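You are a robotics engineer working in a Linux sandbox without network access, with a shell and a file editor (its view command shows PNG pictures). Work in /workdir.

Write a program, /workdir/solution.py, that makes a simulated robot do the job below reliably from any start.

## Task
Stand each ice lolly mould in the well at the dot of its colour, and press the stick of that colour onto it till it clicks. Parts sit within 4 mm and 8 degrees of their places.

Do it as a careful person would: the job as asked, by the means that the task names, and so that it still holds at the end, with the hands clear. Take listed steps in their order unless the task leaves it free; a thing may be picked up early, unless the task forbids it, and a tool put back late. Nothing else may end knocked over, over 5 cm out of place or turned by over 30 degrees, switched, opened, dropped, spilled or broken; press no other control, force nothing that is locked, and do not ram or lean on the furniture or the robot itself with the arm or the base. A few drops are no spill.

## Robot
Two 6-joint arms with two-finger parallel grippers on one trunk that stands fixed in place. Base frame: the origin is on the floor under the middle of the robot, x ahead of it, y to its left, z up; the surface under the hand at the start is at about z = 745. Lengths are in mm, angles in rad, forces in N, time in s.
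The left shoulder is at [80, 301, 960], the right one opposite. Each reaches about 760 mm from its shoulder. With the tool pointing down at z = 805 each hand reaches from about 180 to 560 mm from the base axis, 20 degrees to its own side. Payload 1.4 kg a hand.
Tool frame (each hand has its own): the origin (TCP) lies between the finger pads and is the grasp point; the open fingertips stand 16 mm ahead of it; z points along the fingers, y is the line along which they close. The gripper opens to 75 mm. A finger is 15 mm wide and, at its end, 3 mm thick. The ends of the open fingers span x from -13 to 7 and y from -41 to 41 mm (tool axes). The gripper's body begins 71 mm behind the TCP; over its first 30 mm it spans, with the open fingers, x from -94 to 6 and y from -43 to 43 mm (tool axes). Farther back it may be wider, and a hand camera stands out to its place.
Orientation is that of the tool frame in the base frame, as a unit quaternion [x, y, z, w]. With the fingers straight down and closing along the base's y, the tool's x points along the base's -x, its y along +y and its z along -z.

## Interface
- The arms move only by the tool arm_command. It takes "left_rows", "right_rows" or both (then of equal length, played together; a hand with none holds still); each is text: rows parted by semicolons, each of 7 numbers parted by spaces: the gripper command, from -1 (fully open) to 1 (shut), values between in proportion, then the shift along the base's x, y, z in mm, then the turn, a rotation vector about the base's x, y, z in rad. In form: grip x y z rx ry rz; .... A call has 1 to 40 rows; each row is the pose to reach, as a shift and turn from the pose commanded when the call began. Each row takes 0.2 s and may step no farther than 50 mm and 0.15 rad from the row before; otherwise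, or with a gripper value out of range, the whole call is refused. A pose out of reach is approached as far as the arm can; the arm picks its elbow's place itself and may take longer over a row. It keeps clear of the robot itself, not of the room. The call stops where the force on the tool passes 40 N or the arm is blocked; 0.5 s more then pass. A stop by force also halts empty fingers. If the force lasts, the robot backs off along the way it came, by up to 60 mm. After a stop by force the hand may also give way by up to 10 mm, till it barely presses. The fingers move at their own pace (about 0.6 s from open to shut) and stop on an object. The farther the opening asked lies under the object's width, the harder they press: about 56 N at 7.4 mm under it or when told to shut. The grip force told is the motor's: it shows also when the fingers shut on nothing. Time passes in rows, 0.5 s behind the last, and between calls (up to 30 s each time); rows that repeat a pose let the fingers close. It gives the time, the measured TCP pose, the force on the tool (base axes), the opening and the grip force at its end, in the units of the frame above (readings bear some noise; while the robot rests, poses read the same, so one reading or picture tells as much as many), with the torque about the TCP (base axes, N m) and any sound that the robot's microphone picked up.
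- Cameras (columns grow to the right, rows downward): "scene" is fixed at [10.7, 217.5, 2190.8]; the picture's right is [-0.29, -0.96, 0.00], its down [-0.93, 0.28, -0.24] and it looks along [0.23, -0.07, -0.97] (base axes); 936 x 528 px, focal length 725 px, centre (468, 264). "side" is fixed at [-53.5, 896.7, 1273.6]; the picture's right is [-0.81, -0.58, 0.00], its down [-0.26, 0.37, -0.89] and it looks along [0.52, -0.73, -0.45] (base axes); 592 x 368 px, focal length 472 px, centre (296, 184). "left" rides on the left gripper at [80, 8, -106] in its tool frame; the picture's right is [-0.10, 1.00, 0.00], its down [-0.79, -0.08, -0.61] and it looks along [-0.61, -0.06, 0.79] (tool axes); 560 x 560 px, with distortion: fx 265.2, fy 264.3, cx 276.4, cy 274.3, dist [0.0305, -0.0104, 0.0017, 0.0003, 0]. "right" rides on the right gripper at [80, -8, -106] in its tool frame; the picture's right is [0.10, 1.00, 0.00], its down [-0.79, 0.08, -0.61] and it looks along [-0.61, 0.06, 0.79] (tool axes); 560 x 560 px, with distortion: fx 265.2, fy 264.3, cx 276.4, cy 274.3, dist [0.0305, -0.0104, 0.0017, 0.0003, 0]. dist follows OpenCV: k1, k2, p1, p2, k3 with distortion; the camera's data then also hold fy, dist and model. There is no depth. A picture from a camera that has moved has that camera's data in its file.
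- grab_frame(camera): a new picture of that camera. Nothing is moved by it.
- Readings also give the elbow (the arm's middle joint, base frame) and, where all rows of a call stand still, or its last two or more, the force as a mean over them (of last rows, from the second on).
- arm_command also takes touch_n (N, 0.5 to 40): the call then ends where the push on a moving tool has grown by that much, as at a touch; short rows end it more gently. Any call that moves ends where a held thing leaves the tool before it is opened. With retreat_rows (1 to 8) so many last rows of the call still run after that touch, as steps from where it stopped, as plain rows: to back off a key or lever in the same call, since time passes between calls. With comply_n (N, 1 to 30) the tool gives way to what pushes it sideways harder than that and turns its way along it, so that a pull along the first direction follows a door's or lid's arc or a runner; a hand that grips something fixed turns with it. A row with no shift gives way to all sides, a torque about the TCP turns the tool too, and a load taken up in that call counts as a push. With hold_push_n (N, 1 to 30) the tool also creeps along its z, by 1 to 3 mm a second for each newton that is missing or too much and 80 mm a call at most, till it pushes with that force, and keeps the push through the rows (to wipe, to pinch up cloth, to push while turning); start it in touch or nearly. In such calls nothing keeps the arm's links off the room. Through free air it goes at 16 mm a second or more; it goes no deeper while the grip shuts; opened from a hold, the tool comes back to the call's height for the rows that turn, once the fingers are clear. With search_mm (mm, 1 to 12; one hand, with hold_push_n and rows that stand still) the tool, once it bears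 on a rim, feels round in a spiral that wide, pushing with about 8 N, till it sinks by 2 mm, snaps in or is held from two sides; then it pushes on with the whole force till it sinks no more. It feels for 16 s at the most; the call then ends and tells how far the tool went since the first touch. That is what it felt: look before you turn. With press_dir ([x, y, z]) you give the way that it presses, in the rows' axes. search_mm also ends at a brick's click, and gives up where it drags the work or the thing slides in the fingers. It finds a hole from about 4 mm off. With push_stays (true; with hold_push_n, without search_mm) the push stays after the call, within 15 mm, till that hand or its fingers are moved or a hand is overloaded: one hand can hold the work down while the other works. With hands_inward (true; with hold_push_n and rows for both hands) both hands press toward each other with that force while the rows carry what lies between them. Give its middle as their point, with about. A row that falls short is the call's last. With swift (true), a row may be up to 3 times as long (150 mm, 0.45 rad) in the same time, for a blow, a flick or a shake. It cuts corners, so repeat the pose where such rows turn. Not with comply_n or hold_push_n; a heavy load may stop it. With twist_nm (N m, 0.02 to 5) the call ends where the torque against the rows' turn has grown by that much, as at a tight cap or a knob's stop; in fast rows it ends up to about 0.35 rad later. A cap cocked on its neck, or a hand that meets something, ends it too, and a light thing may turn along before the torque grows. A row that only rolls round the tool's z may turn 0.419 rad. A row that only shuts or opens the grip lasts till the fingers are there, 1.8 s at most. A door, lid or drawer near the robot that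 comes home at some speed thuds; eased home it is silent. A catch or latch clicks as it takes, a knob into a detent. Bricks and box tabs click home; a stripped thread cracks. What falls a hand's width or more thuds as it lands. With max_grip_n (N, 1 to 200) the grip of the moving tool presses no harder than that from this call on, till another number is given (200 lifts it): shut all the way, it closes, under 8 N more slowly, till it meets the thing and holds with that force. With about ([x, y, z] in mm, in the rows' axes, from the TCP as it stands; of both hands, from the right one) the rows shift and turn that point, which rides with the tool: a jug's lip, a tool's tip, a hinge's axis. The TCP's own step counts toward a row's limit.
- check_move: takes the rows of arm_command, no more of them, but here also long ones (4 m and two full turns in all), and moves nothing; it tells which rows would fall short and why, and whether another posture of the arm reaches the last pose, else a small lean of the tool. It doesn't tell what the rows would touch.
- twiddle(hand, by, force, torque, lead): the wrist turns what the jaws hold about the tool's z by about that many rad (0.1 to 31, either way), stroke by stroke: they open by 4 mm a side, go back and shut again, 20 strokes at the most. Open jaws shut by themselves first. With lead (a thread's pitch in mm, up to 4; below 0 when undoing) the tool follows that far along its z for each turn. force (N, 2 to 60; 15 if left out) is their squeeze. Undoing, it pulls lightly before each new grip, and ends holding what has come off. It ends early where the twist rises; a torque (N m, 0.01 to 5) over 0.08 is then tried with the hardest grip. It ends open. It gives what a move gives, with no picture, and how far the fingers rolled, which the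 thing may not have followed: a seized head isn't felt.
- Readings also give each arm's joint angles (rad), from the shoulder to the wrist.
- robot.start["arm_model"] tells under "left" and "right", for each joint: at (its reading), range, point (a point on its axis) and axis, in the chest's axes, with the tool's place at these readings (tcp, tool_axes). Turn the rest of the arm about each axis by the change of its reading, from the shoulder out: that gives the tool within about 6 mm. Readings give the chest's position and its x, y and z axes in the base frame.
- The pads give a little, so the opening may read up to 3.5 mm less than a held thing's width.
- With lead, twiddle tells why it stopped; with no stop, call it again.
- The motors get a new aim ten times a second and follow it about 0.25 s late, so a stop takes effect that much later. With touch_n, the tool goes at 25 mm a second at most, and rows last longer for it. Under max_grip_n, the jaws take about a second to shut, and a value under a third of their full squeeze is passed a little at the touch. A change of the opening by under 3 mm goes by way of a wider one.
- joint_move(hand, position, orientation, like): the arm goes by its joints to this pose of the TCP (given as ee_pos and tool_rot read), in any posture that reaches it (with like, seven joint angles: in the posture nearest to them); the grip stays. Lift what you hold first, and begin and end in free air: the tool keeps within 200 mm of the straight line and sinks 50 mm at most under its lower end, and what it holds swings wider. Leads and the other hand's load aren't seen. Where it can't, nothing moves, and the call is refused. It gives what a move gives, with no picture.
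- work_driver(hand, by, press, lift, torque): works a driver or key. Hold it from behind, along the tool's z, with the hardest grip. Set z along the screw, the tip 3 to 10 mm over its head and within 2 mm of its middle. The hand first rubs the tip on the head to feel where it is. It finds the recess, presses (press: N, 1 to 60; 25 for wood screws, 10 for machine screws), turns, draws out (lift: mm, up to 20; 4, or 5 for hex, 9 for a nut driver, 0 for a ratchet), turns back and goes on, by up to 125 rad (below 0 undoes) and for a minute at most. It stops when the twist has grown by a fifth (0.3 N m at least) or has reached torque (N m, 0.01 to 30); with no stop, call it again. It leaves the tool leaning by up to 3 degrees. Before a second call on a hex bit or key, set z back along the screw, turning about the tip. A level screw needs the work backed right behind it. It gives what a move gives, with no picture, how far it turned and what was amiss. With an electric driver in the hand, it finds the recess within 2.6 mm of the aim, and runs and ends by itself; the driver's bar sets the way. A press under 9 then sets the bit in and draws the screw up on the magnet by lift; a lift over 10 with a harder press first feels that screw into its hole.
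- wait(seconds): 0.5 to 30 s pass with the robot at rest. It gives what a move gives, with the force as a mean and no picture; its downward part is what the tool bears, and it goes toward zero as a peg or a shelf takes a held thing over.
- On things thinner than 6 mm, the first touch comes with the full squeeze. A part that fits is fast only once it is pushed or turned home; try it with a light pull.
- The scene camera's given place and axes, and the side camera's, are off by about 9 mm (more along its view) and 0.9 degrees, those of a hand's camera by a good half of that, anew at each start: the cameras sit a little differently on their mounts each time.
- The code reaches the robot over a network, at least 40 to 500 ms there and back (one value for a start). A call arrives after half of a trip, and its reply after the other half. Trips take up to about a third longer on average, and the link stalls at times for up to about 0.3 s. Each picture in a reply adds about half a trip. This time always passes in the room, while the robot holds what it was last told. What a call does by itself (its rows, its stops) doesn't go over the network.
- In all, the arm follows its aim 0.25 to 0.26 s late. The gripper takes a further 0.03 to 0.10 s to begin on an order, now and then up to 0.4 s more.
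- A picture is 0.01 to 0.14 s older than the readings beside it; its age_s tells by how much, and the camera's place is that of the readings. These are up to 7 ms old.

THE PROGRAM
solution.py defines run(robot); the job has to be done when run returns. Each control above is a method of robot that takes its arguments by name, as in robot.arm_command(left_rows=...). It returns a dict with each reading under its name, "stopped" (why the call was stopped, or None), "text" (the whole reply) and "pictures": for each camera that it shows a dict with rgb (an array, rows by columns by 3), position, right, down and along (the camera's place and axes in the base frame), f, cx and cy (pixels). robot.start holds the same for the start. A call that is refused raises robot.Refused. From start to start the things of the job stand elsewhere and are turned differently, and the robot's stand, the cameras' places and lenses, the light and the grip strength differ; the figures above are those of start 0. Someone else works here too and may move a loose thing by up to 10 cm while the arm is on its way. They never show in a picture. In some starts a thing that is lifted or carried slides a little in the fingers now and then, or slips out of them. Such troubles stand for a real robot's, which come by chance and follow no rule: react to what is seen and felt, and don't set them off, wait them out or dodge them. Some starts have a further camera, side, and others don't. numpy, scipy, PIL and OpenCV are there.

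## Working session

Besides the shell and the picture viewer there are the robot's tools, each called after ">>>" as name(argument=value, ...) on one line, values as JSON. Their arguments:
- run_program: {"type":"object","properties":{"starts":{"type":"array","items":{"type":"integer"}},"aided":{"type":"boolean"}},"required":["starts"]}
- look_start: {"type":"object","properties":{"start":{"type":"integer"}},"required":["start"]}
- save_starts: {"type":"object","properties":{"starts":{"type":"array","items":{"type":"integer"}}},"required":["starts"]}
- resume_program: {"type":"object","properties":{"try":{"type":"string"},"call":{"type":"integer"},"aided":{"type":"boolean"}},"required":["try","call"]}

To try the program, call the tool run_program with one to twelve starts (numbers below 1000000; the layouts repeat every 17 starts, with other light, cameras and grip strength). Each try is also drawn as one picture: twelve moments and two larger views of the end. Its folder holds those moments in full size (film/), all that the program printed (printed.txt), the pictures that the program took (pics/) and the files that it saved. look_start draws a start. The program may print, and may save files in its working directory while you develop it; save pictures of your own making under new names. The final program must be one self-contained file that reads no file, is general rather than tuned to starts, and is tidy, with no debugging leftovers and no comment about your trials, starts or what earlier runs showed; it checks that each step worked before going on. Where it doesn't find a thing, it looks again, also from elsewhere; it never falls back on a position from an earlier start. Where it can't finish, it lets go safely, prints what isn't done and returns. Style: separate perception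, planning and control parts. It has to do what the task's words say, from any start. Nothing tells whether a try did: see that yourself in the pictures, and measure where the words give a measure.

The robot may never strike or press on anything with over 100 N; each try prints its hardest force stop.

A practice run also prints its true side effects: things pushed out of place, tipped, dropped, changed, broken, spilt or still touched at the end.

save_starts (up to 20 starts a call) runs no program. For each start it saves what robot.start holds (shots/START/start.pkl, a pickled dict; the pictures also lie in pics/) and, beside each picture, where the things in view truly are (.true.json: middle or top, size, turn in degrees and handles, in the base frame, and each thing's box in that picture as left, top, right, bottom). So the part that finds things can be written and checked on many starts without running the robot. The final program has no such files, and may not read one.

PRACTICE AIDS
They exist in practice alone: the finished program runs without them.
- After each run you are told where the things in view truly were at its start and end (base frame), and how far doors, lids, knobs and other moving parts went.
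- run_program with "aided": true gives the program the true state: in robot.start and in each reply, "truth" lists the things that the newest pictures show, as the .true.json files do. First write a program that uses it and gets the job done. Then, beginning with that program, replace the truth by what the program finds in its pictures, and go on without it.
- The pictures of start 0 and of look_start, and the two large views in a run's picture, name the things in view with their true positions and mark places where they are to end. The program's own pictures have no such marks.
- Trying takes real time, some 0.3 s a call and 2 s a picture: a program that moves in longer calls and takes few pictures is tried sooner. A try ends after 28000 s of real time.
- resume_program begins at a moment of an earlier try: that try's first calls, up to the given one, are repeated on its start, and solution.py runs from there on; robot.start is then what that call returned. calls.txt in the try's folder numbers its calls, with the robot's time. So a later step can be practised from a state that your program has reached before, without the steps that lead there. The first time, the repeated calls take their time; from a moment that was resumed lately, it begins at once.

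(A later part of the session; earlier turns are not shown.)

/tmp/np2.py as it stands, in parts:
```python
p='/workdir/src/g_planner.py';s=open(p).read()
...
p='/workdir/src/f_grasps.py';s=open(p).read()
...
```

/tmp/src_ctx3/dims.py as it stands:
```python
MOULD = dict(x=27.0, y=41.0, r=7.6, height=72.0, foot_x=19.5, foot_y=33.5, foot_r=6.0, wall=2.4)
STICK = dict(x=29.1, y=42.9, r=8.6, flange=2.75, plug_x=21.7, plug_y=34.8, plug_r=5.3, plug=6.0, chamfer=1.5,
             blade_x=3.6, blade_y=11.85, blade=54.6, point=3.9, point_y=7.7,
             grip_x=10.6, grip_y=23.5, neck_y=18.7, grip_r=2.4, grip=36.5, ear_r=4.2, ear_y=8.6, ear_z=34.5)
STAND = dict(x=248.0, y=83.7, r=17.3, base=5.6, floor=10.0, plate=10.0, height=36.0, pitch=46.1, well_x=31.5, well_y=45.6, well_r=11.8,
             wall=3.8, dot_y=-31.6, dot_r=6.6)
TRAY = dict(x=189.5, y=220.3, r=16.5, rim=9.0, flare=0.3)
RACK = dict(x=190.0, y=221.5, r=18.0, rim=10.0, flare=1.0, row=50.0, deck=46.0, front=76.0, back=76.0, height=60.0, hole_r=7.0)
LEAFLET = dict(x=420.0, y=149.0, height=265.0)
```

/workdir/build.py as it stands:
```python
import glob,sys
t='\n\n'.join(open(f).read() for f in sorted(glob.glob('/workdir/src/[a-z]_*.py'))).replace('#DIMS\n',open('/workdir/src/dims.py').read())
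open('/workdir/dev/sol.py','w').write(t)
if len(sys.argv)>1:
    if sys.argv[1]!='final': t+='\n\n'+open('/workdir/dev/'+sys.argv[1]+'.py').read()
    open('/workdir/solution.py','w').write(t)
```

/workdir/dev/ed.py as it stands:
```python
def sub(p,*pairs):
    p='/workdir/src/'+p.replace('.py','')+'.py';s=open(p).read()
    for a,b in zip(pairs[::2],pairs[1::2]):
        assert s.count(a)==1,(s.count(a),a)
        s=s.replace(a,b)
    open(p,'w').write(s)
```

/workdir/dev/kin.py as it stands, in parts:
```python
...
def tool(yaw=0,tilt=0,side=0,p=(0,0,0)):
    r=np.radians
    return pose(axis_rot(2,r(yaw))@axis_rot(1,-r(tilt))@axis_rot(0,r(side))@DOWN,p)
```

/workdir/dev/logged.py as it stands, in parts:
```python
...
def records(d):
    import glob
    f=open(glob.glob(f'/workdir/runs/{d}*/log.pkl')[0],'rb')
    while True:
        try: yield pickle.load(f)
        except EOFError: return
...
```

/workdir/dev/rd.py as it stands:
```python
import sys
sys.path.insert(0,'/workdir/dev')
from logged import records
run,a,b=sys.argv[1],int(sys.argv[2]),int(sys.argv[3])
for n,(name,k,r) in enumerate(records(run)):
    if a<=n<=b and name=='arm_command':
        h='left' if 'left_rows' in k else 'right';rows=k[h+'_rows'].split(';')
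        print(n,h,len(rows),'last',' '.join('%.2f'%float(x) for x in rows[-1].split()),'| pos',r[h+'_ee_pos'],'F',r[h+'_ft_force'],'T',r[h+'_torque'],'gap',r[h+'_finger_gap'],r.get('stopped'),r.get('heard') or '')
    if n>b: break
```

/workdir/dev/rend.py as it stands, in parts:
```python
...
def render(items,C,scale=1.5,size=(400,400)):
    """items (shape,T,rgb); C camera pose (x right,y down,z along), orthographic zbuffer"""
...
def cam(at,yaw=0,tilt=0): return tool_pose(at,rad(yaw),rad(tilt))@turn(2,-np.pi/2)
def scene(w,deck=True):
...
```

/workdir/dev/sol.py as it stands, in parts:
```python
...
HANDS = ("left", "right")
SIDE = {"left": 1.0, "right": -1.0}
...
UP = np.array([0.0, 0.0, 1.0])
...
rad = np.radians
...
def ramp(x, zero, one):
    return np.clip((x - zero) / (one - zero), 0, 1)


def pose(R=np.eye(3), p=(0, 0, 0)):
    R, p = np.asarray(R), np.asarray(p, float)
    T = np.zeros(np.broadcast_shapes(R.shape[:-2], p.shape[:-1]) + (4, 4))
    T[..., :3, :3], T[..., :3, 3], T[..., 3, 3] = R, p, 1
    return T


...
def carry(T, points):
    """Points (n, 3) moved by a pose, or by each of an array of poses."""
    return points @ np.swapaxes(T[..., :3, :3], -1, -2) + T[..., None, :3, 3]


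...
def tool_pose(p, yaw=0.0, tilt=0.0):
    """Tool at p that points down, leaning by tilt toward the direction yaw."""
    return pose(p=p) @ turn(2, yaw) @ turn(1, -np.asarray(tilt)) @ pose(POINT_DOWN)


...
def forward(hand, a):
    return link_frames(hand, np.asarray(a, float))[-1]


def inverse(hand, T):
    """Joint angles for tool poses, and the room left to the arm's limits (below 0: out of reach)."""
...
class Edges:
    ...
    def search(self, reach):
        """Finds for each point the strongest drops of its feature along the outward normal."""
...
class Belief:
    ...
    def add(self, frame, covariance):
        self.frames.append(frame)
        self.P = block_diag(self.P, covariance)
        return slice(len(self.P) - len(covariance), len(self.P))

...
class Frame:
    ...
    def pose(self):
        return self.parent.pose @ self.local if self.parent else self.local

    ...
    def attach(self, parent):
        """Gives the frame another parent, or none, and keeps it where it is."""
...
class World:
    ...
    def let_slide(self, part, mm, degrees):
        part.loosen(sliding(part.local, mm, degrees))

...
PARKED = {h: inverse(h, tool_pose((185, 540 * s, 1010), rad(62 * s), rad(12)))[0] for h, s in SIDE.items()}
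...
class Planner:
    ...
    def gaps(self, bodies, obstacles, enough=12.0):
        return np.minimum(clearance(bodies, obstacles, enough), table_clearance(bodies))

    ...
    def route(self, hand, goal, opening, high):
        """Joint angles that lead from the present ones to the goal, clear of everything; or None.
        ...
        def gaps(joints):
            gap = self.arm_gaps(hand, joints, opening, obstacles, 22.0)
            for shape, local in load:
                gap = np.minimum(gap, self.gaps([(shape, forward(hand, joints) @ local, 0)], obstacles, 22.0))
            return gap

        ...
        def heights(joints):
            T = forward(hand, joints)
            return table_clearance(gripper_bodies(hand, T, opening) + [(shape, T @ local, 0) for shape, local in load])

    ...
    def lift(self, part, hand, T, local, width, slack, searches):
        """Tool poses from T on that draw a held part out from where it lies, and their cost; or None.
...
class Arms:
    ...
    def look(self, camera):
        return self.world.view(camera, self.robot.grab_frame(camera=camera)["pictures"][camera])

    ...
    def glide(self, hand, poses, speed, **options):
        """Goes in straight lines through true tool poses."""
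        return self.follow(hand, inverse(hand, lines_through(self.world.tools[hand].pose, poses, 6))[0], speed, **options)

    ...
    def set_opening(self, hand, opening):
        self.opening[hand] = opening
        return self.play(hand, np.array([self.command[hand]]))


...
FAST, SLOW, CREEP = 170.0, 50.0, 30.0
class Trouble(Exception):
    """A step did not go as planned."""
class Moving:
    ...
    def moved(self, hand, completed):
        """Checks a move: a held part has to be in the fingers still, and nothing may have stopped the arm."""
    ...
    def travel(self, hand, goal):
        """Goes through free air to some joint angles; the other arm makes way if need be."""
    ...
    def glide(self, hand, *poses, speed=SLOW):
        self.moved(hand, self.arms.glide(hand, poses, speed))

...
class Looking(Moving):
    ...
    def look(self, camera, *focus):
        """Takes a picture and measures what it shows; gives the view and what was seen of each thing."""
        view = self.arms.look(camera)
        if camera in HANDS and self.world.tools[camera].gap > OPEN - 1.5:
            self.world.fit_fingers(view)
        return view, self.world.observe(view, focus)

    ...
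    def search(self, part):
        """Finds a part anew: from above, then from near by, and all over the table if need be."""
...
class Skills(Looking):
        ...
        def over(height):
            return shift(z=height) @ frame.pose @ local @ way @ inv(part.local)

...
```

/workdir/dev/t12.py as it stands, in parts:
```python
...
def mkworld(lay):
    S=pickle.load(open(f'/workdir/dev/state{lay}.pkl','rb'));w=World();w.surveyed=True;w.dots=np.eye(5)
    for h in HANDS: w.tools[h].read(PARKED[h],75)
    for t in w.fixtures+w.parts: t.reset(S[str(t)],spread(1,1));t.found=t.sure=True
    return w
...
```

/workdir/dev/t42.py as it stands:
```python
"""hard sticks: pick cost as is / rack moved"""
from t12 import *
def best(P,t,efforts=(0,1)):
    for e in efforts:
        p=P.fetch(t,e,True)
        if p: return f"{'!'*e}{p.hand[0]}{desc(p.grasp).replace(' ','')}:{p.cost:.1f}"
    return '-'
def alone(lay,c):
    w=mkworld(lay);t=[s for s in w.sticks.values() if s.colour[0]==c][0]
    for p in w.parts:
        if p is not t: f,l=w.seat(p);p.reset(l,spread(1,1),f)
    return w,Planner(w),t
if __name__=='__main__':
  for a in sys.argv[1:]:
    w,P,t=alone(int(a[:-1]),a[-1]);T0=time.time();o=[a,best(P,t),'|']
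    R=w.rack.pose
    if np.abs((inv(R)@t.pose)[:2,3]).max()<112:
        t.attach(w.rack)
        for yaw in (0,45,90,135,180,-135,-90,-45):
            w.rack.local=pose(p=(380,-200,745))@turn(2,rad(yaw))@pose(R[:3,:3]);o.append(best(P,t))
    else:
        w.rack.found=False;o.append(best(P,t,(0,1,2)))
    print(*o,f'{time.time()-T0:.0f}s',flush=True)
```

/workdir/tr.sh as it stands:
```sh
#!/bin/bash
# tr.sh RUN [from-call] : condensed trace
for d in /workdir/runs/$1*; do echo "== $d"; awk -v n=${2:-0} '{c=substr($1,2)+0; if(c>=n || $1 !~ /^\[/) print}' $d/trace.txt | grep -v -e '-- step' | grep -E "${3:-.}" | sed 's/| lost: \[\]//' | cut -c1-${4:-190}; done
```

```bash
cd /workdir; export OMP_NUM_THREADS=1 OPENBLAS_NUM_THREADS=1; python3 dev/rd.py 024_start20 157 167 | cut -c1-200; head -20 dev/jt.py; python3 dev/jt.py 024_start20 157 166; ./tr.sh 024_start19 215 . 160 | head -24; rm -f v/a.png; python3 ovz.py 024_start20 156:rs 158:rs 161:rs; cp v/a.png v/b.png; rm v/a.png; python3 ovz.py 024_start19 224:bs;  python3 - <<'E'
import cv2,numpy as np
a,b=(cv2.imread(f'/workdir/v/{k}.png') for k in 'ab')
cv2.imwrite('/workdir/v/e.png',np.hstack([b[:,:1260],a[:,:420]]))
E
```

```text
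157 left 5 last -0.14 2.82 -14.49 -30.12 -0.02 0.01 0.03 | pos [454.5, -71.4, 869.2] F [0.8, 0.8, 0.2] T [0.0, 0.0, 0.0] gap 42.7 None 
159 left 3 last -0.14 3.77 -0.74 3.22 -0.02 -0.01 0.01 | pos [456.9, -72.8, 865.4] F [1.3, -0.6, -0.2] T [0.02, -0.01, 0.0] gap 42.7 None 
160 left 6 last -0.14 0.86 -12.20 -21.81 0.02 -0.01 -0.00 | pos [457.6, -86.5, 850.7] F [0.3, 1.1, 1.1] T [0.01, 0.0, -0.01] gap 42.7 None 
162 left 3 last -0.14 1.53 3.80 3.13 0.00 -0.01 0.00 | pos [458.5, -85.0, 850.1] F [-0.4, -1.1, 0.4] T [0.06, -0.01, 0.01] gap 42.7 None 
163 left 3 last -0.14 -3.23 0.86 -3.93 -0.00 0.02 -0.00 | pos [454.3, -81.3, 840.0] F [-0.2, -0.3, -0.3] T [0.04, 0.0, -0.02] gap 42.7 None 
164 left 3 last -0.14 2.31 -1.02 5.33 0.01 -0.02 0.00 | pos [455.6, -81.6, 843.5] F [-0.5, 0.9, 0.2] T [-0.01, -0.01, 0.01] gap 42.7 None 
165 left 3 last -0.14 2.97 -2.20 3.64 -0.01 -0.01 0.02 | pos [460.0, -83.9, 850.7] F [1.4, -1.1, 0.3] T [0.04, 0.03, -0.05] gap 42.7 None 
166 left 8 last -0.14 0.18 27.87 57.65 -0.01 -0.01 -0.00 | pos [459.2, -56.1, 896.3] F [0.1, -0.3, 0.1] T [0.0, 0.0, -0.02] gap 42.7 None 
167 left 21 last -0.14 -108.46 548.80 91.22 0.02 0.28 1.96 | pos [357.2, 492.7, 996.9] F [0.8, -0.1, 0.4] T [0.0, 0.02, -0.03] gap 42.7 None 
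"""jt.py RUN a b: commanded vs read joints (mrad), commands integrated from rows"""
import sys
sys.path.insert(0,'/workdir/dev')
import numpy as np,sol
from sol import *
from logged import records
np.set_printoptions(precision=0,suppress=True,linewidth=200)
run,a,b=sys.argv[1],int(sys.argv[2]),int(sys.argv[3])
cmd={}
P=lambda r,h:pose(Rotation.from_quat(r[h+'_tool_rot']).as_matrix(),r[h+'_ee_pos'])
for n,(name,k,r) in enumerate(records(run)):
    if n==0: cmd={h:P(r,h) for h in HANDS}
    if name=='arm_command':
        h='left' if 'left_rows' in k else 'right';v=np.array(k[h+'_rows'].split(';')[-1].split(),float)
        cmd[h]=pose(Rotation.from_rotvec(v[4:]).as_matrix()@cmd[h][:3,:3],cmd[h][:3,3]+v[1:4])
        if r['stopped']: cmd[h]=P(r,h)
        if n>=a:
            qc,room=inverse(h,cmd[h]);q=inverse(h,P(r,h))[0]
            print(n,h,'cmd',qc*1000,'room %.2f'%room,'lag',(qc-q)*1000,'told',np.array(r[h+'_joint angles'])*1000,'dpos',(cmd[h]-P(r,h))[:3,3])
    if n>=b: break
157 left cmd [-714.  948. -642. -650. -345. -854.] room 0.30 lag [ -3.  15.   6. -10.  -8.   4.] told [ 712.  934.    0.  920.  934. 1234. -859.] dpos [-3. -2. -9.]
159 left cmd [-709.  932. -620. -683. -349. -844.] room 0.32 lag [ -0.  -1.  11. -12.  -7.   9.] told [ 709.  934.    0.  941.  899. 1229. -852.] dpos [-1. -1. -2.]
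160 left cmd [-733. 1004. -670. -701. -319. -830.] room 0.28 lag [-2. 19. -4. -0.  6.  2.] told [ 731.  984.    0.  906.  869. 1248. -833.] dpos [-1.  1. -9.]
162 left cmd [-728.  984. -644. -713. -312. -833.] room 0.30 lag [  1.   1.  17. -10.   9.   0.] told [ 730.  984.    0.  908.  869. 1251. -833.] dpos [-0.  3. -5.]
163 left cmd [-727.  982. -626. -719. -328. -834.] room 0.32 lag [ 3. -5.  7. -7. -7. -2.] told [ 730.  984.    0.  942.  855. 1248. -833.] dpos [1. 0. 1.]
164 left cmd [-732.  987. -658. -696. -305. -833.] room 0.29 lag [ -1.   3. -15.   8.   6.  -0.] told [ 731.  984.    0.  929.  866. 1260. -833.] dpos [ 2. -1.  3.]
165 left cmd [-734.  986. -666. -705. -294. -818.] room 0.28 lag [-2.  3. -2. -2.  4.  4.] told [ 733.  984.    0.  906.  869. 1274. -822.] dpos [ 0. -1. -1.]
166 left cmd [-691.  853. -650. -590. -316. -862.] room 0.30 lag [  2. -17. -10.  10.  -8. -10.] told [ 693.  873.    0.  927.  974. 1262. -853.] dpos [ 1. -1. 11.]
== /workdir/runs/024_start19
[215 t475 r766]   !! None snap
[215 t475 r766]    push 11 F [ 0.2 -0.2  9.5] off [ 1.6 -2.5  0.5]
[219 t480 r773]   look left orange mould:True 1.1mm 0.8d; orange stick:True 1.2mm 1.1d 
[220 t480 r775]   look right orange mould:None 0.4mm 0.1d; orange stick:True 0.5mm 0.8d 
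[220 t480 r775]   HOME orange stick [0.3 0.  1.1] true [519.0, 29.0, 818.0] tilt 0
[220 t480 r783] PICK green stick left h5 ah3 mis-0/-1 sp13 c6.5 total 6.5 least 1.5 tooltilt 44 at [ 354. -298.  763.] tilt 104 true [363.0, -292.0, 762.0] tilt
[224 t501 r800]   look left green stick:True 3.1mm 0.4d | lost: ['blue stick']
[224 t501 r800] TROUBLE the blue stick isn't seen where it was
[224 t501 r800] SEARCH blue stick
[227 t510 r808]   look scene  
[228 t510 r810]   look side  
[228 t510 r811]   vantage right[ 385.7 -306.5  871.6]
[230 t516 r818]   look right blue stick:True 2.6mm 2.5d 
[230 t516 r819]   vantage right[465.2 -99.3 879. ]
[232 t522 r827]   look right blue stick:True 2.2mm 0.5d 
[232 t522 r829]   found blue stick 1.22 at [ 554. -260.  803.] tilt 0 true [561.0, -250.0, 802.0] tilt 0
[232 t522 r837] PICK green stick left h5 ah4 mis-1/1 sp16 c6.6 total 6.6 least 1.5 tooltilt 43 at [ 354. -298.  763.] tilt 103 true [363.0, -292.0, 762.0] tilt 
[236 t546 r860]   look left green stick:True 2.1mm 0.4d 
[236 t546 r860]   adjusted h5 ah4 mis-1/1 sp16 c1.2
[238 t549 r864]   look left green stick:True 1.3mm 0.1d 
[241 t553 r868]   settle 4.7->2.2 in 3
[243 t555 r872]   look left green stick:True 1.7mm 0.2d 
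[243 t555 r872]   settle 1.7->1.7 in 0
```

View /workdir/v/e.png

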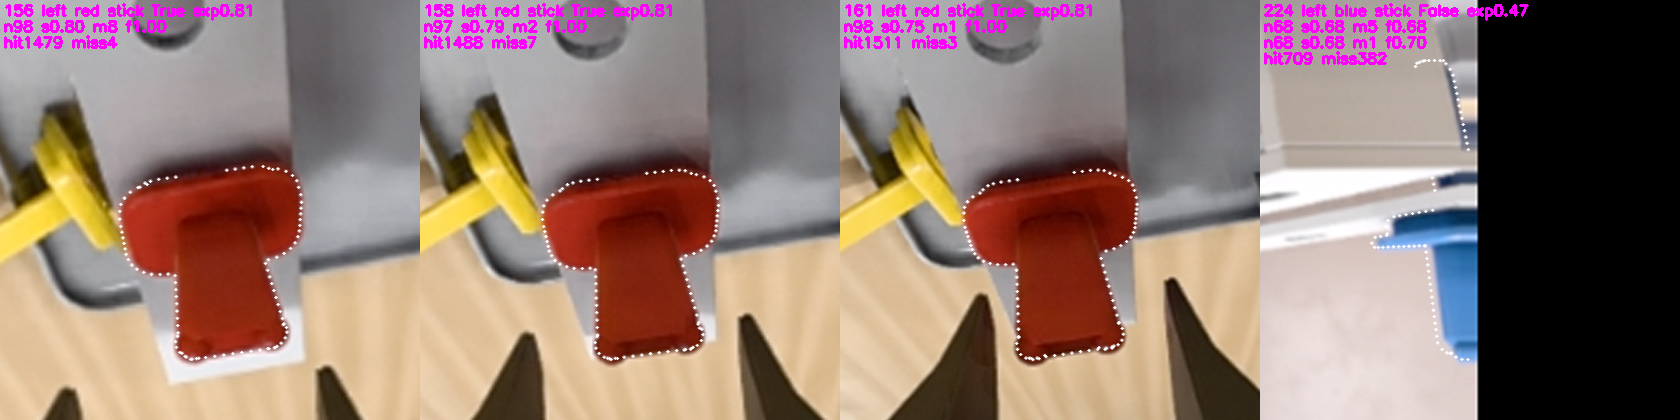

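```bash
cd /workdir/dev; export OMP_NUM_THREADS=1 OPENBLAS_NUM_THREADS=1; python3 - <<'E'
from ed import sub
sub('h_control','''if np.linalg.norm(error) < tolerance + 1.7 * straight or attempt == tries:''','''if np.linalg.norm(error) < tolerance + 1.7 * straight + 0.25 * attempt or attempt == tries:''')
sub('f_grasps','''# A pair of faces to pinch: closing axis, width, two corners of the range of the pinch point, cost.
Hold = namedtuple("Hold", "axis width first last cost")''','''# A pair of faces to pinch: closing axis, width, two corners of the range of the pinch point, cost,
# and how far the fingers may be rolled off narrow faces before they tip the part over.
Hold = namedtuple("Hold", "axis width first last cost tipping", defaults=[np.inf])''',
'Hold(1, 24.0, (0, 0, 14), (0, 0, 32), 1.0)','Hold(1, 24.0, (0, 0, 14), (0, 0, 32), 1.0, 0.42)',
'Hold(1, 11.9, (0, 0, -48), (0, 0, -14), 0.6)','Hold(1, 11.9, (0, 0, -48), (0, 0, -14), 0.6, 0.3)',
'axis, width, first, last, cost = (np','axis, width, first, last, cost, tipping = (np',
''' + 0.01 * spare
    return grasps''',''' + 0.01 * spare
    grasps["cost"] += 5 * ramp(np.abs(grasps["pose"][:, 0, 1]) / tipping, 0.4, 1.2) ** 2
    return grasps''')
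sub('g_planner','''EASY_JOINTS =''','''PARKED_LOADED = {h: inverse(h, tool_pose((310, 80 + 300 * s, 920), rad(20 * s), rad(12)))[0] for h, s in SIDE.items()}
EASY_JOINTS =''','''        A high route also keeps over the height of the loose things, which may have been moved.
''','''        A cautious route keeps over the height of the loose things, which may have been moved, and keeps a load over the table.
''','def route(self, hand, goal, opening, high):','def route(self, hand, goal, opening, cautious):',
'''        end_gaps, end_heights = gaps(ends), heights(ends)
''','''        end_gaps, end_heights, end_places = gaps(ends), heights(ends), forward(hand, ends)[:, :2, 3]
        low, high = np.minimum(end_places.min(0) - 15, (290, -250)), np.maximum(end_places.max(0) + 15, (700, 400))
''','''            return clear & (heights(joints) >= high * np.minimum(88, (end_heights - 4 + 0.25 * away).min(1)))
''','''            if cautious:
                places = forward(hand, joints)[:, :2, 3]
                clear &= heights(joints) >= np.minimum(88, (end_heights - 4 + 0.25 * away).min(1))
                clear &= ((places > low) & (places < high)).all(1) | (not load)
            return clear
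''')
sub('i_skills','''        """Checks a move: a held part has to be in the fingers still, and nothing may have stopped the arm."""
        for part in self.world.held(hand):
            if self.world.tools[hand].gap < part.width - 3.2:
                part.attach(None)
                part.found = part.sure = False
                raise Trouble(f"the {part} slipped out of the fingers")
            self.world.let_slide(part, 0.5, 0.8)
''','''        """Checks a move: a held part has to sit in the fingers as before, and nothing may have stopped the arm."""
        gap = self.world.tools[hand].gap
        for part in self.world.held(hand):
            self.world.let_slide(part, 0.5, 0.8)
            if gap < SHUT:
                part.attach(None)
                part.found = part.sure = False
                self.arms.set_opening(hand, 12)
                raise Trouble(f"the {part} slipped out of the fingers")
            if abs(gap - part.width) > 2:
                part.width, part.sure = gap, False
                raise Trouble(f"the {part} has turned in the fingers")
''','''FAST, SLOW, CREEP = 170.0, 50.0, 30.0
''','''FAST, SLOW, CREEP = 170.0, 50.0, 30.0
SHUT = 0.8
''','if not 0.8 < tool.gap <','if not SHUT < tool.gap <','part.width, part.home, part.sure = tool.gap + 1.5, False,','part.width, part.home, part.sure = tool.gap, False,',
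'''    def travel(self, hand, goal):''','''    def travel(self, hand, goal, insist=True):''',
'''max(tool.gap, self.arms.opening[hand]), high=attempt < 2)''','''max(tool.gap, self.arms.opening[hand]), cautious=attempt < 2)''',
'''            if attempt == 0 and goal is not PARKED[hand]:''','''            if attempt == 0 and insist:''',
'''        self.travel(hand, PARKED[hand])''','''        self.travel(hand, (PARKED_LOADED if self.world.held(hand) else PARKED)[hand], insist=False)''',
'''/ 4)''' if False else '1.8, tries=4) > 5:','1.8, tries=6) > 5:',
'''        part.sure = part.found
        if not part.found:
            raise Trouble(f"the {part} isn't found")
''','''        part.sure = part.found
''')
sub('j_job','''        self.unfound.add(part)
        self.skills.search(part)
        self.unfound.remove(part)
''','''        self.skills.search(part)
        if not part.found:
            self.unfound.add(part)
            raise Trouble(f"the {part} isn't found")
        self.unfound.discard(part)
''')
E
cd ..; python3 build.py; cd dev; cat > t49.py <<'E'
"""gap drift while a part is held, over traced runs"""
import sys,glob,numpy as np
from logged import records
for run in sys.argv[1:]:
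    held={};out=[]
    for n,(name,k,r) in enumerate(records(run)):
        if name!='arm_command': continue
        h='left' if 'left_rows' in k else 'right';g=float(k[h+'_rows'].split()[0]);gap=r[h+'_finger_gap']
        if g>0.999: held.setdefault(h,[n]).append(gap)
        elif h in held:
            L=held.pop(h)
            if np.ptp(L[1:])>0.8: out.append(f'{L[0]}:{L[1]}[{min(L[1:])},{max(L[1:])}]')
    print(run,*out)
E
python3 t49.py $(cd ../runs; ls -d 021* 022* 024*)
```

```text
021_start0
021_start10
021_start2
021_start9
022_start12 135:25.2[24.0,25.2]
022_start13
022_start14 31:25.6[0.0,25.6] 229:28.4[26.0,28.4] 425:10.6[0.0,10.6] 518:44.3[0.1,44.3]
022_start16 443:38.0[36.1,38.0] 496:11.1[0.2,11.2]
022_start4
022_start5
022_start8
024_start11
024_start12
024_start14
024_start19
024_start20 184:11.2[0.2,11.2]
024_start7 339:9.6[2.2,9.6]
024_start8 101:25.4[0.0,25.4]
```

```bash
cd /workdir/dev; export OMP_NUM_THREADS=1 OPENBLAS_NUM_THREADS=1; python3 - <<'E'
from ed import sub
sub('i_skills','''        gap = self.world.tools[hand].gap
        for part in self.world.held(hand):
            self.world.let_slide(part, 0.5, 0.8)
            if gap < SHUT:
                part.attach(None)
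                part.found = part.sure = False
                self.arms.set_opening(hand, 12)
                raise Trouble(f"the {part} slipped out of the fingers")
            if abs(gap - part.width) > 2:
                part.width, part.sure = gap, False
                raise Trouble(f"the {part} has turned in the fingers")
        if not completed:
            raise Trouble(f"the {hand} arm was stopped: {self.arms.reply['stopped'] or 'out of reach'}")
''','''        gap, trouble = self.world.tools[hand].gap, None
        for part in self.world.held(hand):
            self.world.let_slide(part, 0.5, 0.8)
            if gap < SHUT:
                part.attach(None)
                part.found = part.sure = False
                self.arms.set_opening(hand, 12)
                raise Trouble(f"the {part} slipped out of the fingers")
            if abs(gap - part.width) > 2:
                part.width, part.sure, trouble = gap, False, Turned(f"the {part} has turned in the fingers")
        if not completed:
            raise Trouble(f"the {hand} arm was stopped: {self.arms.reply['stopped'] or 'out of reach'}")
        if trouble:
            raise trouble
''','''class Moving:''','''class Turned(Trouble):
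    """A part is still in the fingers, but not as it was."""


class Moving:''','''        self.glide(hand, *lift[0], speed=CREEP if lift[1] > 0.3 else SLOW)
        seen = self.look(hand, part)[1]
        part.sure = bool(seen[part])
''','''        with suppress(Turned):
            self.glide(hand, *lift[0], speed=CREEP if lift[1] > 0.3 else SLOW)
        seen = self.look(hand, part)[1]
        part.sure = part.sure and bool(seen[part])
''')
sub('a_geometry','import contextmanager','import contextmanager, suppress')
E
cd ..; python3 build.py; cat src/a_geometry.py; sed -n 150,251p src/b_shapes.py
```

```text
"""Fills an ice lolly stand: each mould into its well, each stick pressed onto its mould.

Parts of the program: geometry, shapes, perception, planning, control, the job.
Lengths are in mm, angles in rad, poses are 4x4 matrices in the base frame.
"""
import itertools
from collections import Counter, namedtuple
from contextlib import contextmanager, suppress
from functools import cached_property, lru_cache

import cv2
import numpy as np
from scipy.linalg import block_diag
from scipy.sparse.csgraph import shortest_path
from scipy.spatial import ConvexHull
from scipy.spatial.transform import Rotation

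# ======================================================================================
# Geometry: poses and the kinematics of the arms
# ======================================================================================

HANDS = ("left", "right")
SIDE = {"left": 1.0, "right": -1.0}
OTHER = {"left": "right", "right": "left"}
UP = np.array([0.0, 0.0, 1.0])
TABLE_Z = 745.0
POINT_DOWN = np.diag([-1.0, 1.0, -1.0])
JOINT_AXES = (2, 1, 1, 1, 0, 2)
JOINT_LOW = np.array([-2.58, -1.535, -1.27, -3.106, -1.535, -2.059])
JOINT_HIGH = np.array([2.58, 2.059, 1.483, -0.035, 1.535, 2.059])
UPPER_ARM, FOREARM = 264.0, float(np.hypot(245, 60))
rad = np.radians


def unit(v):
    return v / (np.linalg.norm(v, axis=-1, keepdims=True) + 1e-12)


def ramp(x, zero, one):
    return np.clip((x - zero) / (one - zero), 0, 1)


def pose(R=np.eye(3), p=(0, 0, 0)):
    R, p = np.asarray(R), np.asarray(p, float)
    T = np.zeros(np.broadcast_shapes(R.shape[:-2], p.shape[:-1]) + (4, 4))
    T[..., :3, :3], T[..., :3, 3], T[..., 3, 3] = R, p, 1
    return T


def shift(x=0.0, y=0.0, z=0.0):
    return pose(p=(x, y, z))


def turn(axis, angle):
    """Pose that turns about coordinate axis 0, 1 or 2; the angle may be an array."""
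    angle = np.asarray(angle, float)
    T = np.zeros(angle.shape + (4, 4))
    i, j = (axis + 1) % 3, (axis + 2) % 3
    T[..., axis, axis] = T[..., 3, 3] = 1
    T[..., i, i] = T[..., j, j] = np.cos(angle)
    T[..., j, i] = np.sin(angle)
    T[..., i, j] = -T[..., j, i]
    return T


def inv(T):
    R = np.swapaxes(T[..., :3, :3], -1, -2)
    return pose(R, -(R @ T[..., :3, 3:])[..., 0])


def carry(T, points):
    """Points (n, 3) moved by a pose, or by each of an array of poses."""
    return points @ np.swapaxes(T[..., :3, :3], -1, -2) + T[..., None, :3, 3]


def on_table(T):
    """The upright pose on the table that is nearest to T."""
    return shift(T[0, 3], T[1, 3], TABLE_Z) @ turn(2, np.arctan2(T[1, 0], T[0, 0]))


def from_vector(v):
    """Pose from six numbers: a shift and a rotation vector."""
    return pose(cv2.Rodrigues(np.array(v[3:], float))[0], v[:3])


def to_vector(T):
    return np.concatenate([T[..., :3, 3], Rotation.from_matrix(T[..., :3, :3]).as_rotvec()], -1)


def adjoint(T):
    """Matrix that rewrites a small motion given in the frame T in T's parent frame."""
    R, A = T[:3, :3], np.zeros((6, 6))
    A[:3, :3] = A[3:, 3:] = R
    A[:3, 3:] = np.cross(T[:3, 3], R, axisb=0, axisc=0)
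    return A


def apart(A, B):
    """Distance and angle between two poses."""
    v = to_vector(inv(A) @ B)
    return np.linalg.norm(v[..., :3], axis=-1), np.linalg.norm(v[..., 3:], axis=-1)


def lines_through(start, poses, spacing):
    """Poses about that many mm apart on the straight lines from a start through some poses."""
    steps = []
    for A, B in zip([start, *poses], poses):
        v = to_vector(inv(A) @ B)
        shares = np.linspace(0, 1, int(max(np.linalg.norm(v[:3]), 100 * np.linalg.norm(v[3:])) / spacing) + 2)[1:, None]
        steps.append(A @ pose(Rotation.from_rotvec(shares * v[3:]).as_matrix(), shares * v[:3]))
    return np.concatenate(steps)


def tool_pose(p, yaw=0.0, tilt=0.0):
    """Tool at p that points down, leaning by tilt toward the direction yaw."""
    return pose(p=p) @ turn(2, yaw) @ turn(1, -np.asarray(tilt)) @ pose(POINT_DOWN)


def link_frames(hand, a):
    """Frames of the six links and of the tool."""
    offsets = ((60, 300 * SIDE[hand], 960), (20, 0, 0), (0, 0, UPPER_ARM), (245, 0, 60), (0, 0, -74), (0, 0, -35.3))
    T, frames = np.eye(4), []
    for j, offset in enumerate(offsets):
        step = turn(JOINT_AXES[j], a[..., j])
        step[..., :3, 3] = offset
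        T = T @ step
        frames.append(T)
    return frames + [T @ pose(POINT_DOWN, (-44, 0, -131))]


def forward(hand, a):
    return link_frames(hand, np.asarray(a, float))[-1]


def inverse(hand, T):
    """Joint angles for tool poses, and the room left to the arm's limits (below 0: out of reach)."""
    R = T[..., :3, :3]
    wrist = T[..., :3, 3] + R @ np.array([-44, 0, -166.3]) - np.array([60, 300 * SIDE[hand], 960])
    yaw = np.arctan2(wrist[..., 1], wrist[..., 0])
    M = turn(2, -yaw)[..., :3, :3] @ R @ POINT_DOWN
    swing = -np.arcsin(np.clip(M[..., 1, 2], -1, 1))
    pitch = np.arctan2(M[..., 0, 2], M[..., 2, 2])
    roll = np.arctan2(M[..., 1, 0], M[..., 1, 1])
    x = np.hypot(wrist[..., 0], wrist[..., 1]) - 20 + 74 * np.sin(pitch)
    z = wrist[..., 2] + 74 * np.cos(pitch)
    span = np.hypot(x, z)
    bend = np.arccos(np.clip((span ** 2 - UPPER_ARM ** 2 - FOREARM ** 2) / (2 * UPPER_ARM * FOREARM), -1, 1))
    shoulder = np.arctan2(x, z) - np.arctan2(FOREARM * np.sin(bend), UPPER_ARM + FOREARM * np.cos(bend))
    elbow = bend - np.arctan2(245, 60)
    a = np.stack([yaw, shoulder, elbow, pitch - shoulder - elbow, swing, roll], -1)
    return a, np.minimum(joint_room(a), (UPPER_ARM + FOREARM - span) / 100)


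def joint_room(a):
    return np.minimum(a - JOINT_LOW, JOINT_HIGH - a).min(-1)


def tool_jacobian(hand, a):
    """Small motion of the tool, in its own frame, for a turn of each joint."""
    frames = link_frames(hand, a)
    back = inv(frames[-1])
    return np.stack([adjoint(back @ F)[:, 3 + k] for F, k in zip(frames, JOINT_AXES)], 1)
        mouth = rounded(d["well_x"] - 2 * d["wall"], d["well_y"] - 2 * d["wall"], d["well_r"] - d["wall"], d["height"], x)
        loops += [(top, "light", 1), (mouth, "light", -1), (circle(d["dot_r"], x, d["dot_y"], d["plate"] + 0.3), "pale", -1)]
    return Shape(blocks, "pale", 4.0, loops, outlined=blocks[:1])


def tray_blocks(d):
    """The hull of a tray, and the blocks of its floor and rim."""
    def outline(inset, z, steps=4):
        return rounded(d["x"] - 2 * inset, d["y"] - 2 * inset, d["r"] - inset, z, steps=steps)

    blocks = [Block(outline(5, 0), outline(5, 4))]
    rim = outline(3, 0, 3)
    for a, b in zip(rim, np.roll(rim, -1, 0)):
        across = 1.5 * np.cross(unit(b - a), UP)
        blocks.append(Block([p + s * across + z * UP for p in (a, b) for s in (-1, 1) for z in (3, d["rim"])]))
    return Block(outline(0, d["rim"]), outline(d["flare"], 1)), blocks


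def make_tray(d):
    hull, blocks = tray_blocks(d)
    return Shape(blocks, "teal", 6.0, outlined=[hull])


def make_rack(d):
    """A tray with two bridges, whose holes hold sticks upright."""
    hull, blocks = tray_blocks(d)
    loops = []
    for y, half, holes in ((-d["row"], d["front"], (-50, 0, 50)), (d["row"], d["back"], (-25, 25))):
        ys = (y - d["deck"] / 2, y + d["deck"] / 2)
        blocks.append(Block(box((-half, half), ys, (d["height"] - 3, d["height"]))))
        blocks += [Block(box((s * half, s * (half - 3)), ys, (4, d["height"] - 3))) for s in (-1, 1)]
        loops.append((box((-half, half), ys, [d["height"]])[[0, 2, 3, 1]], "light", 1))
        loops += [(circle(d["hole_r"], x, y, d["height"]), "light", -1) for x in holes]
    return Shape(blocks, "pale", 5.0, loops, outlined=[hull])


def make_leaflet(d):
    """A board that leans back on a prop; the origin is under its lower edge."""
    half = d["x"] / 2
    board = np.array([(-half, 0, 2), (half, 0, 2), (half, d["y"], d["height"]), (-half, d["y"], d["height"])])
    return Shape([Block(board, box((-half, half), (0, d["y"]), [0]))], "pale", 10.0, [(board, "pale", 1)], outlined=[])


MOULD_SHAPE, STICK_SHAPE, STAND_SHAPE = make_mould(MOULD), make_stick(STICK), make_stand(STAND)
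TRAY_SHAPE, RACK_SHAPE, LEAFLET_SHAPE = make_tray(TRAY), make_rack(RACK), make_leaflet(LEAFLET)

# Sections through a finger: height along the tool's z, least x, greatest x, thickness.
FINGER = ((16, -5.8, 4.2, 3.3), (10, -11.5, 5.4, 3.5), (0, -20, 5.3, 5.4), (-12, -27.6, 5.4, 7.4), (-24, -35, 6.5, 11.2),
          (-34, -44.3, 6.5, 15.5), (-52, -94, 7, 23), (-64, -94, 7, 25))
OPEN = 75.0
MOUNTS = {"left": from_vector([79.5, 7.7, -105.3, -0.4968, -0.5475, 1.6022]),
          "right": from_vector([79.6, -7.85, -106.0, -0.5334, -0.4838, 1.4150])}


def finger_blocks(sign, gap=0.0):
    sections = [box((back, front), sign * (gap / 2 + np.array([0.6, thick])), [z]) for z, back, front, thick in FINGER]
    return [Block(a, b) for a, b in zip(sections, sections[1:])]


def rod(a, b, radius):
    axis = unit(np.subtract(b, a))
    u = unit(np.cross(axis, (0.3, 0.9, 0.1)))
    ring = circle(radius, 0, 0, 0)[::2, :2] @ np.array([u, np.cross(axis, u)])
    return Block(ring + a, ring + b)


def solid(spacing, *blocks):
    return Shape(list(blocks), "dark", spacing, outlined=[])


def make_open_fingers():
    fingers = [finger_blocks(sign, OPEN) for sign in (-1, 1)]
    return Shape(fingers[0] + fingers[1], "dark", 2.0, outlined=fingers[0][:5] + fingers[1][:5])


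OPEN_FINGERS = make_open_fingers()
TIP_SHAPES = {sign: solid(3.0, *finger_blocks(sign)[:3]) for sign in (-1, 1)}
ROOT_SHAPES = {sign: solid(7.0, *finger_blocks(sign)[3:]) for sign in (-1, 1)}
PALM_SHAPE = solid(13.0, Block(box((-94, 8), (-50, 50), (-84, -58))), rod((-44, 0, -84), (-44, 0, -195), 32))
CAMERA_SHAPES = {h: solid(8.0, Block(carry(MOUNTS[h], box((-11, 11), (-11, 11), (-23, 0)))), rod((-20, 0, -117), (85, 8 * SIDE[h], -115), 6))
                 for h in HANDS}
LINK_SHAPES = {h: {1: solid(30.0, rod((0, 0, -45), (0, 0, UPPER_ARM + 45), 56)),
                   2: solid(25.0, rod((-35, 0, 45), (280, 0, 60), 52)),
                   3: solid(20.0, Block(box((-42, 42), (-42, 42), (-40, 35))), rod((-45, 0, -74), (85, 0, -74), 36))}
               for h in HANDS}
SHELF_SHAPE = solid(40.0, Block(box((0, 160), (-450, 450), (700, 870))))
UNSEEN_SHAPE = solid(40.0, Block(box((170, 860), (-750, 750), (700, 860))), Block(box((620, 860), (-750, 750), (700, 1020))))
WALL_X = 860.0


def gripper_bodies(hand, T, gap, margin=0.0):
    """The gripper's bodies (shape, pose, margin); the margin is least at the fingertips."""
    bodies = [(PALM_SHAPE, T, margin + 3), (CAMERA_SHAPES[hand], T, margin + 3)]
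    for sign in (-1, 1):
        finger = T @ pose(p=np.multiply.outer(gap, (0, sign / 2, 0)))
        bodies += [(TIP_SHAPES[sign], finger, margin), (ROOT_SHAPES[sign], finger, margin + 1)]
    return bodies


def link_bodies(hand, joints, margin=0.0):
    frames = link_frames(hand, joints)
    return [(shape, frames[k], margin + 8) for k, shape in LINK_SHAPES[hand].items()]
```

```bash
cd /workdir/dev; export OMP_NUM_THREADS=1 OPENBLAS_NUM_THREADS=1; cat > t50.py <<'E'
from t42 import *
from rend import *
np.set_printoptions(precision=2,suppress=True)
w=mkworld(15);t=w.sticks['orange'];print(t.pose,w.rack.pose,w.leaflet.pose)
for z in (-54.6,0,36.5): p=carry(t.pose,np.array([[0,0,z]]))[0];print(z,p,np.hypot(*(p[:2]-(60,-300))),np.hypot(*(p[:2]-(60,300))))
im=render(scene(w),cam((560,100,745)),0.9,(1000,620))
cv2.imwrite('/workdir/v/a.png',np.hstack([im,cv2.resize(cv2.imread(sorted(__import__('glob').glob('/workdir/shots/15/pics/*scene.png'))[0])[60:330,330:650,::-1],(735,620))])[...,::-1])
E
rm -f ../v/a.png; python3 t50.py
```

```text
[[  0.28   0.06  -0.96 777.38]
 [  0.03  -1.    -0.05 -64.44]
 [ -0.96  -0.02  -0.29 759.43]
 [  0.     0.     0.     1.  ]] [[  0.   1.   0. 511.]
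 [ -1.   0.   0. -75.]
 [  0.   0.   1. 745.]
 [  0.   0.   0.   1.]] [[ -0.02   1.    -0.   646.44]
 [ -1.    -0.02  -0.   198.5 ]
 [ -0.     0.     1.   745.06]
 [  0.     0.     0.     1.  ]]
-54.6 [829.65 -61.75 775.  ] 805.6821278264415 850.426648699397
0 [777.38 -64.44 759.43] 755.0680368022344 804.6491663537016
36.5 [742.45 -66.24 749.03] 721.369557953709 774.5103797265389
```

View /workdir/v/a.png

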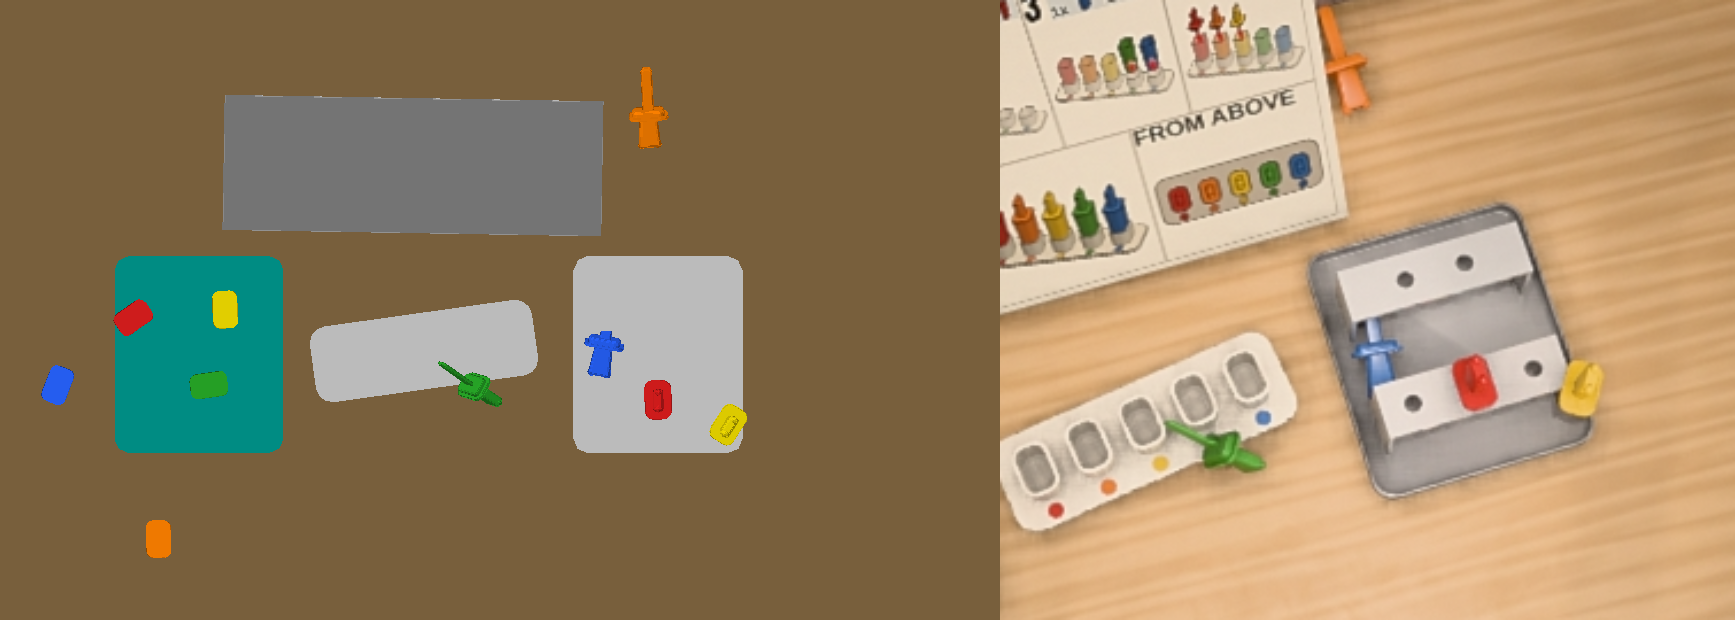

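```bash
cd /workdir/dev; export OMP_NUM_THREADS=1 OPENBLAS_NUM_THREADS=1; cat > t51.py <<'E'
from t42 import *
for lay in range(17):
    w=mkworld(lay)
    for t in w.parts:
        r={h:[round(float(np.hypot(*(p[:2]-(60,300*SIDE[h]))))) for p in carry(t.pose,np.outer((t.shape.low[2],0,t.shape.high[2]),UP))] for h in HANDS}
        h=min(r,key=lambda h:r[h][1])
        if r[h][1]>640: print(lay,t,h,r[h],t.pose[:3,3].round())
E
python3 t51.py; sed -n 1,75p ../src/b_shapes.py; ../tr.sh 022_start4 0 'PICK orange stick|TROUBLE|END'
```

```text
4 orange stick right [771, 723, 690] [ 781. -242.  759.]
7 orange stick right [680, 673, 670] [ 715. -148.  759.]
9 red mould left [697, 697, 697] [732. 484. 745.]
12 red mould left [685, 685, 685] [709. 518. 745.]
15 orange stick right [806, 755, 719] [777. -64. 759.]
# ======================================================================================
# Shapes: the things of the job and the gripper, each a set of convex blocks
# ======================================================================================

COLOURS = ("red", "orange", "yellow", "green", "blue")
#DIMS


def rounded(width, depth, radius, z, x=0.0, y=0.0, steps=4):
    """Outline of a rounded rectangle at height z, counter-clockwise."""
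    arcs = []
    for k, (sx, sy) in enumerate(((1, 1), (-1, 1), (-1, -1), (1, -1))):
        a = (k + np.linspace(0, 1, steps)) * np.pi / 2
        arcs.append(np.c_[x + sx * (width / 2 - radius) + radius * np.cos(a),
                          y + sy * (depth / 2 - radius) + radius * np.sin(a), np.full(steps, z)])
    return np.vstack(arcs)


def circle(radius, x, y, z):
    a = np.arange(16) * np.pi / 8
    return np.c_[x + radius * np.cos(a), y + radius * np.sin(a), np.full(16, z)]


def box(xs, ys, zs):
    return np.array(list(itertools.product(xs, ys, zs)), float)


def points_along(a, b, spacing):
    n = max(1, round(np.linalg.norm(b - a) / spacing))
    return a + (b - a) * ((np.arange(n) + 0.5) / n)[:, None]


class Block:
    """Convex hull of some corners, with its face planes and its edges."""

    def __init__(self, *corners):
        corners = np.vstack(corners)
        hull = ConvexHull(corners)
        self.corners, self.triangles = corners[hull.vertices], corners[hull.simplices]
        self.centre = (corners.min(0) + corners.max(0)) / 2
        self.radius = np.linalg.norm(corners - self.centre, axis=1).max()
        _, first, face = np.unique(hull.equations.round(4) + 0.0, axis=0, return_index=True, return_inverse=True)
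        self.planes = hull.equations[first]
        self.edges = []
        for i, (simplex, neighbours) in enumerate(zip(hull.simplices, hull.neighbors)):
            for k, j in enumerate(neighbours):
                if j > i and face[i] != face[j]:
                    a, b = corners[np.delete(simplex, k)]
                    self.edges.append((a, b, hull.equations[i, :3], hull.equations[j, :3]))


class Shape:
    """Blocks, with points on the edges that a picture can show.

    A block's outline counts where nothing of the same shape lies behind it. A loop is a line
    on a face that looks up: (corners, feature, +1 if the feature is inside else -1).
    """

    def __init__(self, blocks, feature, spacing, loops=(), outlined=None):
        self.blocks, self.feature, self.spacing = blocks, feature, spacing
        self.corners = np.vstack([b.corners for b in blocks])
        self.low, self.high = self.corners.min(0), self.corners.max(0)
        self.centre = (self.low + self.high) / 2
        self.radius = np.linalg.norm(self.corners - self.centre, axis=1).max()
        rows, features = [], []
        for block in blocks if outlined is None else outlined:
            index = blocks.index(block) if block in blocks else len(blocks)
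            for a, b, n1, n2 in block.edges:
                for p in points_along(a, b, spacing):
                    rows.append([*p, *unit(b - a), *n1, *n2, *unit(n1 + n2), index])
                    features.append(feature)
        for corners, loop_feature, sense in loops:
            for a, b in zip(corners, np.roll(corners, -1, 0)):
                along = unit(b - a)
                for p in points_along(a, b, spacing):
== /workdir/runs/022_start4
[331 t644 r1129] PICK orange stick right h6 ah12 mis-31/-12 sp17 c18.9 total 19.3 least 1.5 tooltilt 49 at [ 799. -261.  762.] tilt 107 true [789.0, -245.0, 762.0] tilt 106
[342 t666 r1155] TROUBLE the fingers don't get round the orange stick
[352 t693 r1193] PICK orange stick right h6 ah10 mis-32/-8 sp16 c22.7 total 22.8 least 1.5 tooltilt 48 at [ 794. -262.  763.] tilt 106 true [786.0, -245.0, 762.0] tilt 106
[409 t806 r1381] END cpu 122 rss 447 []
```

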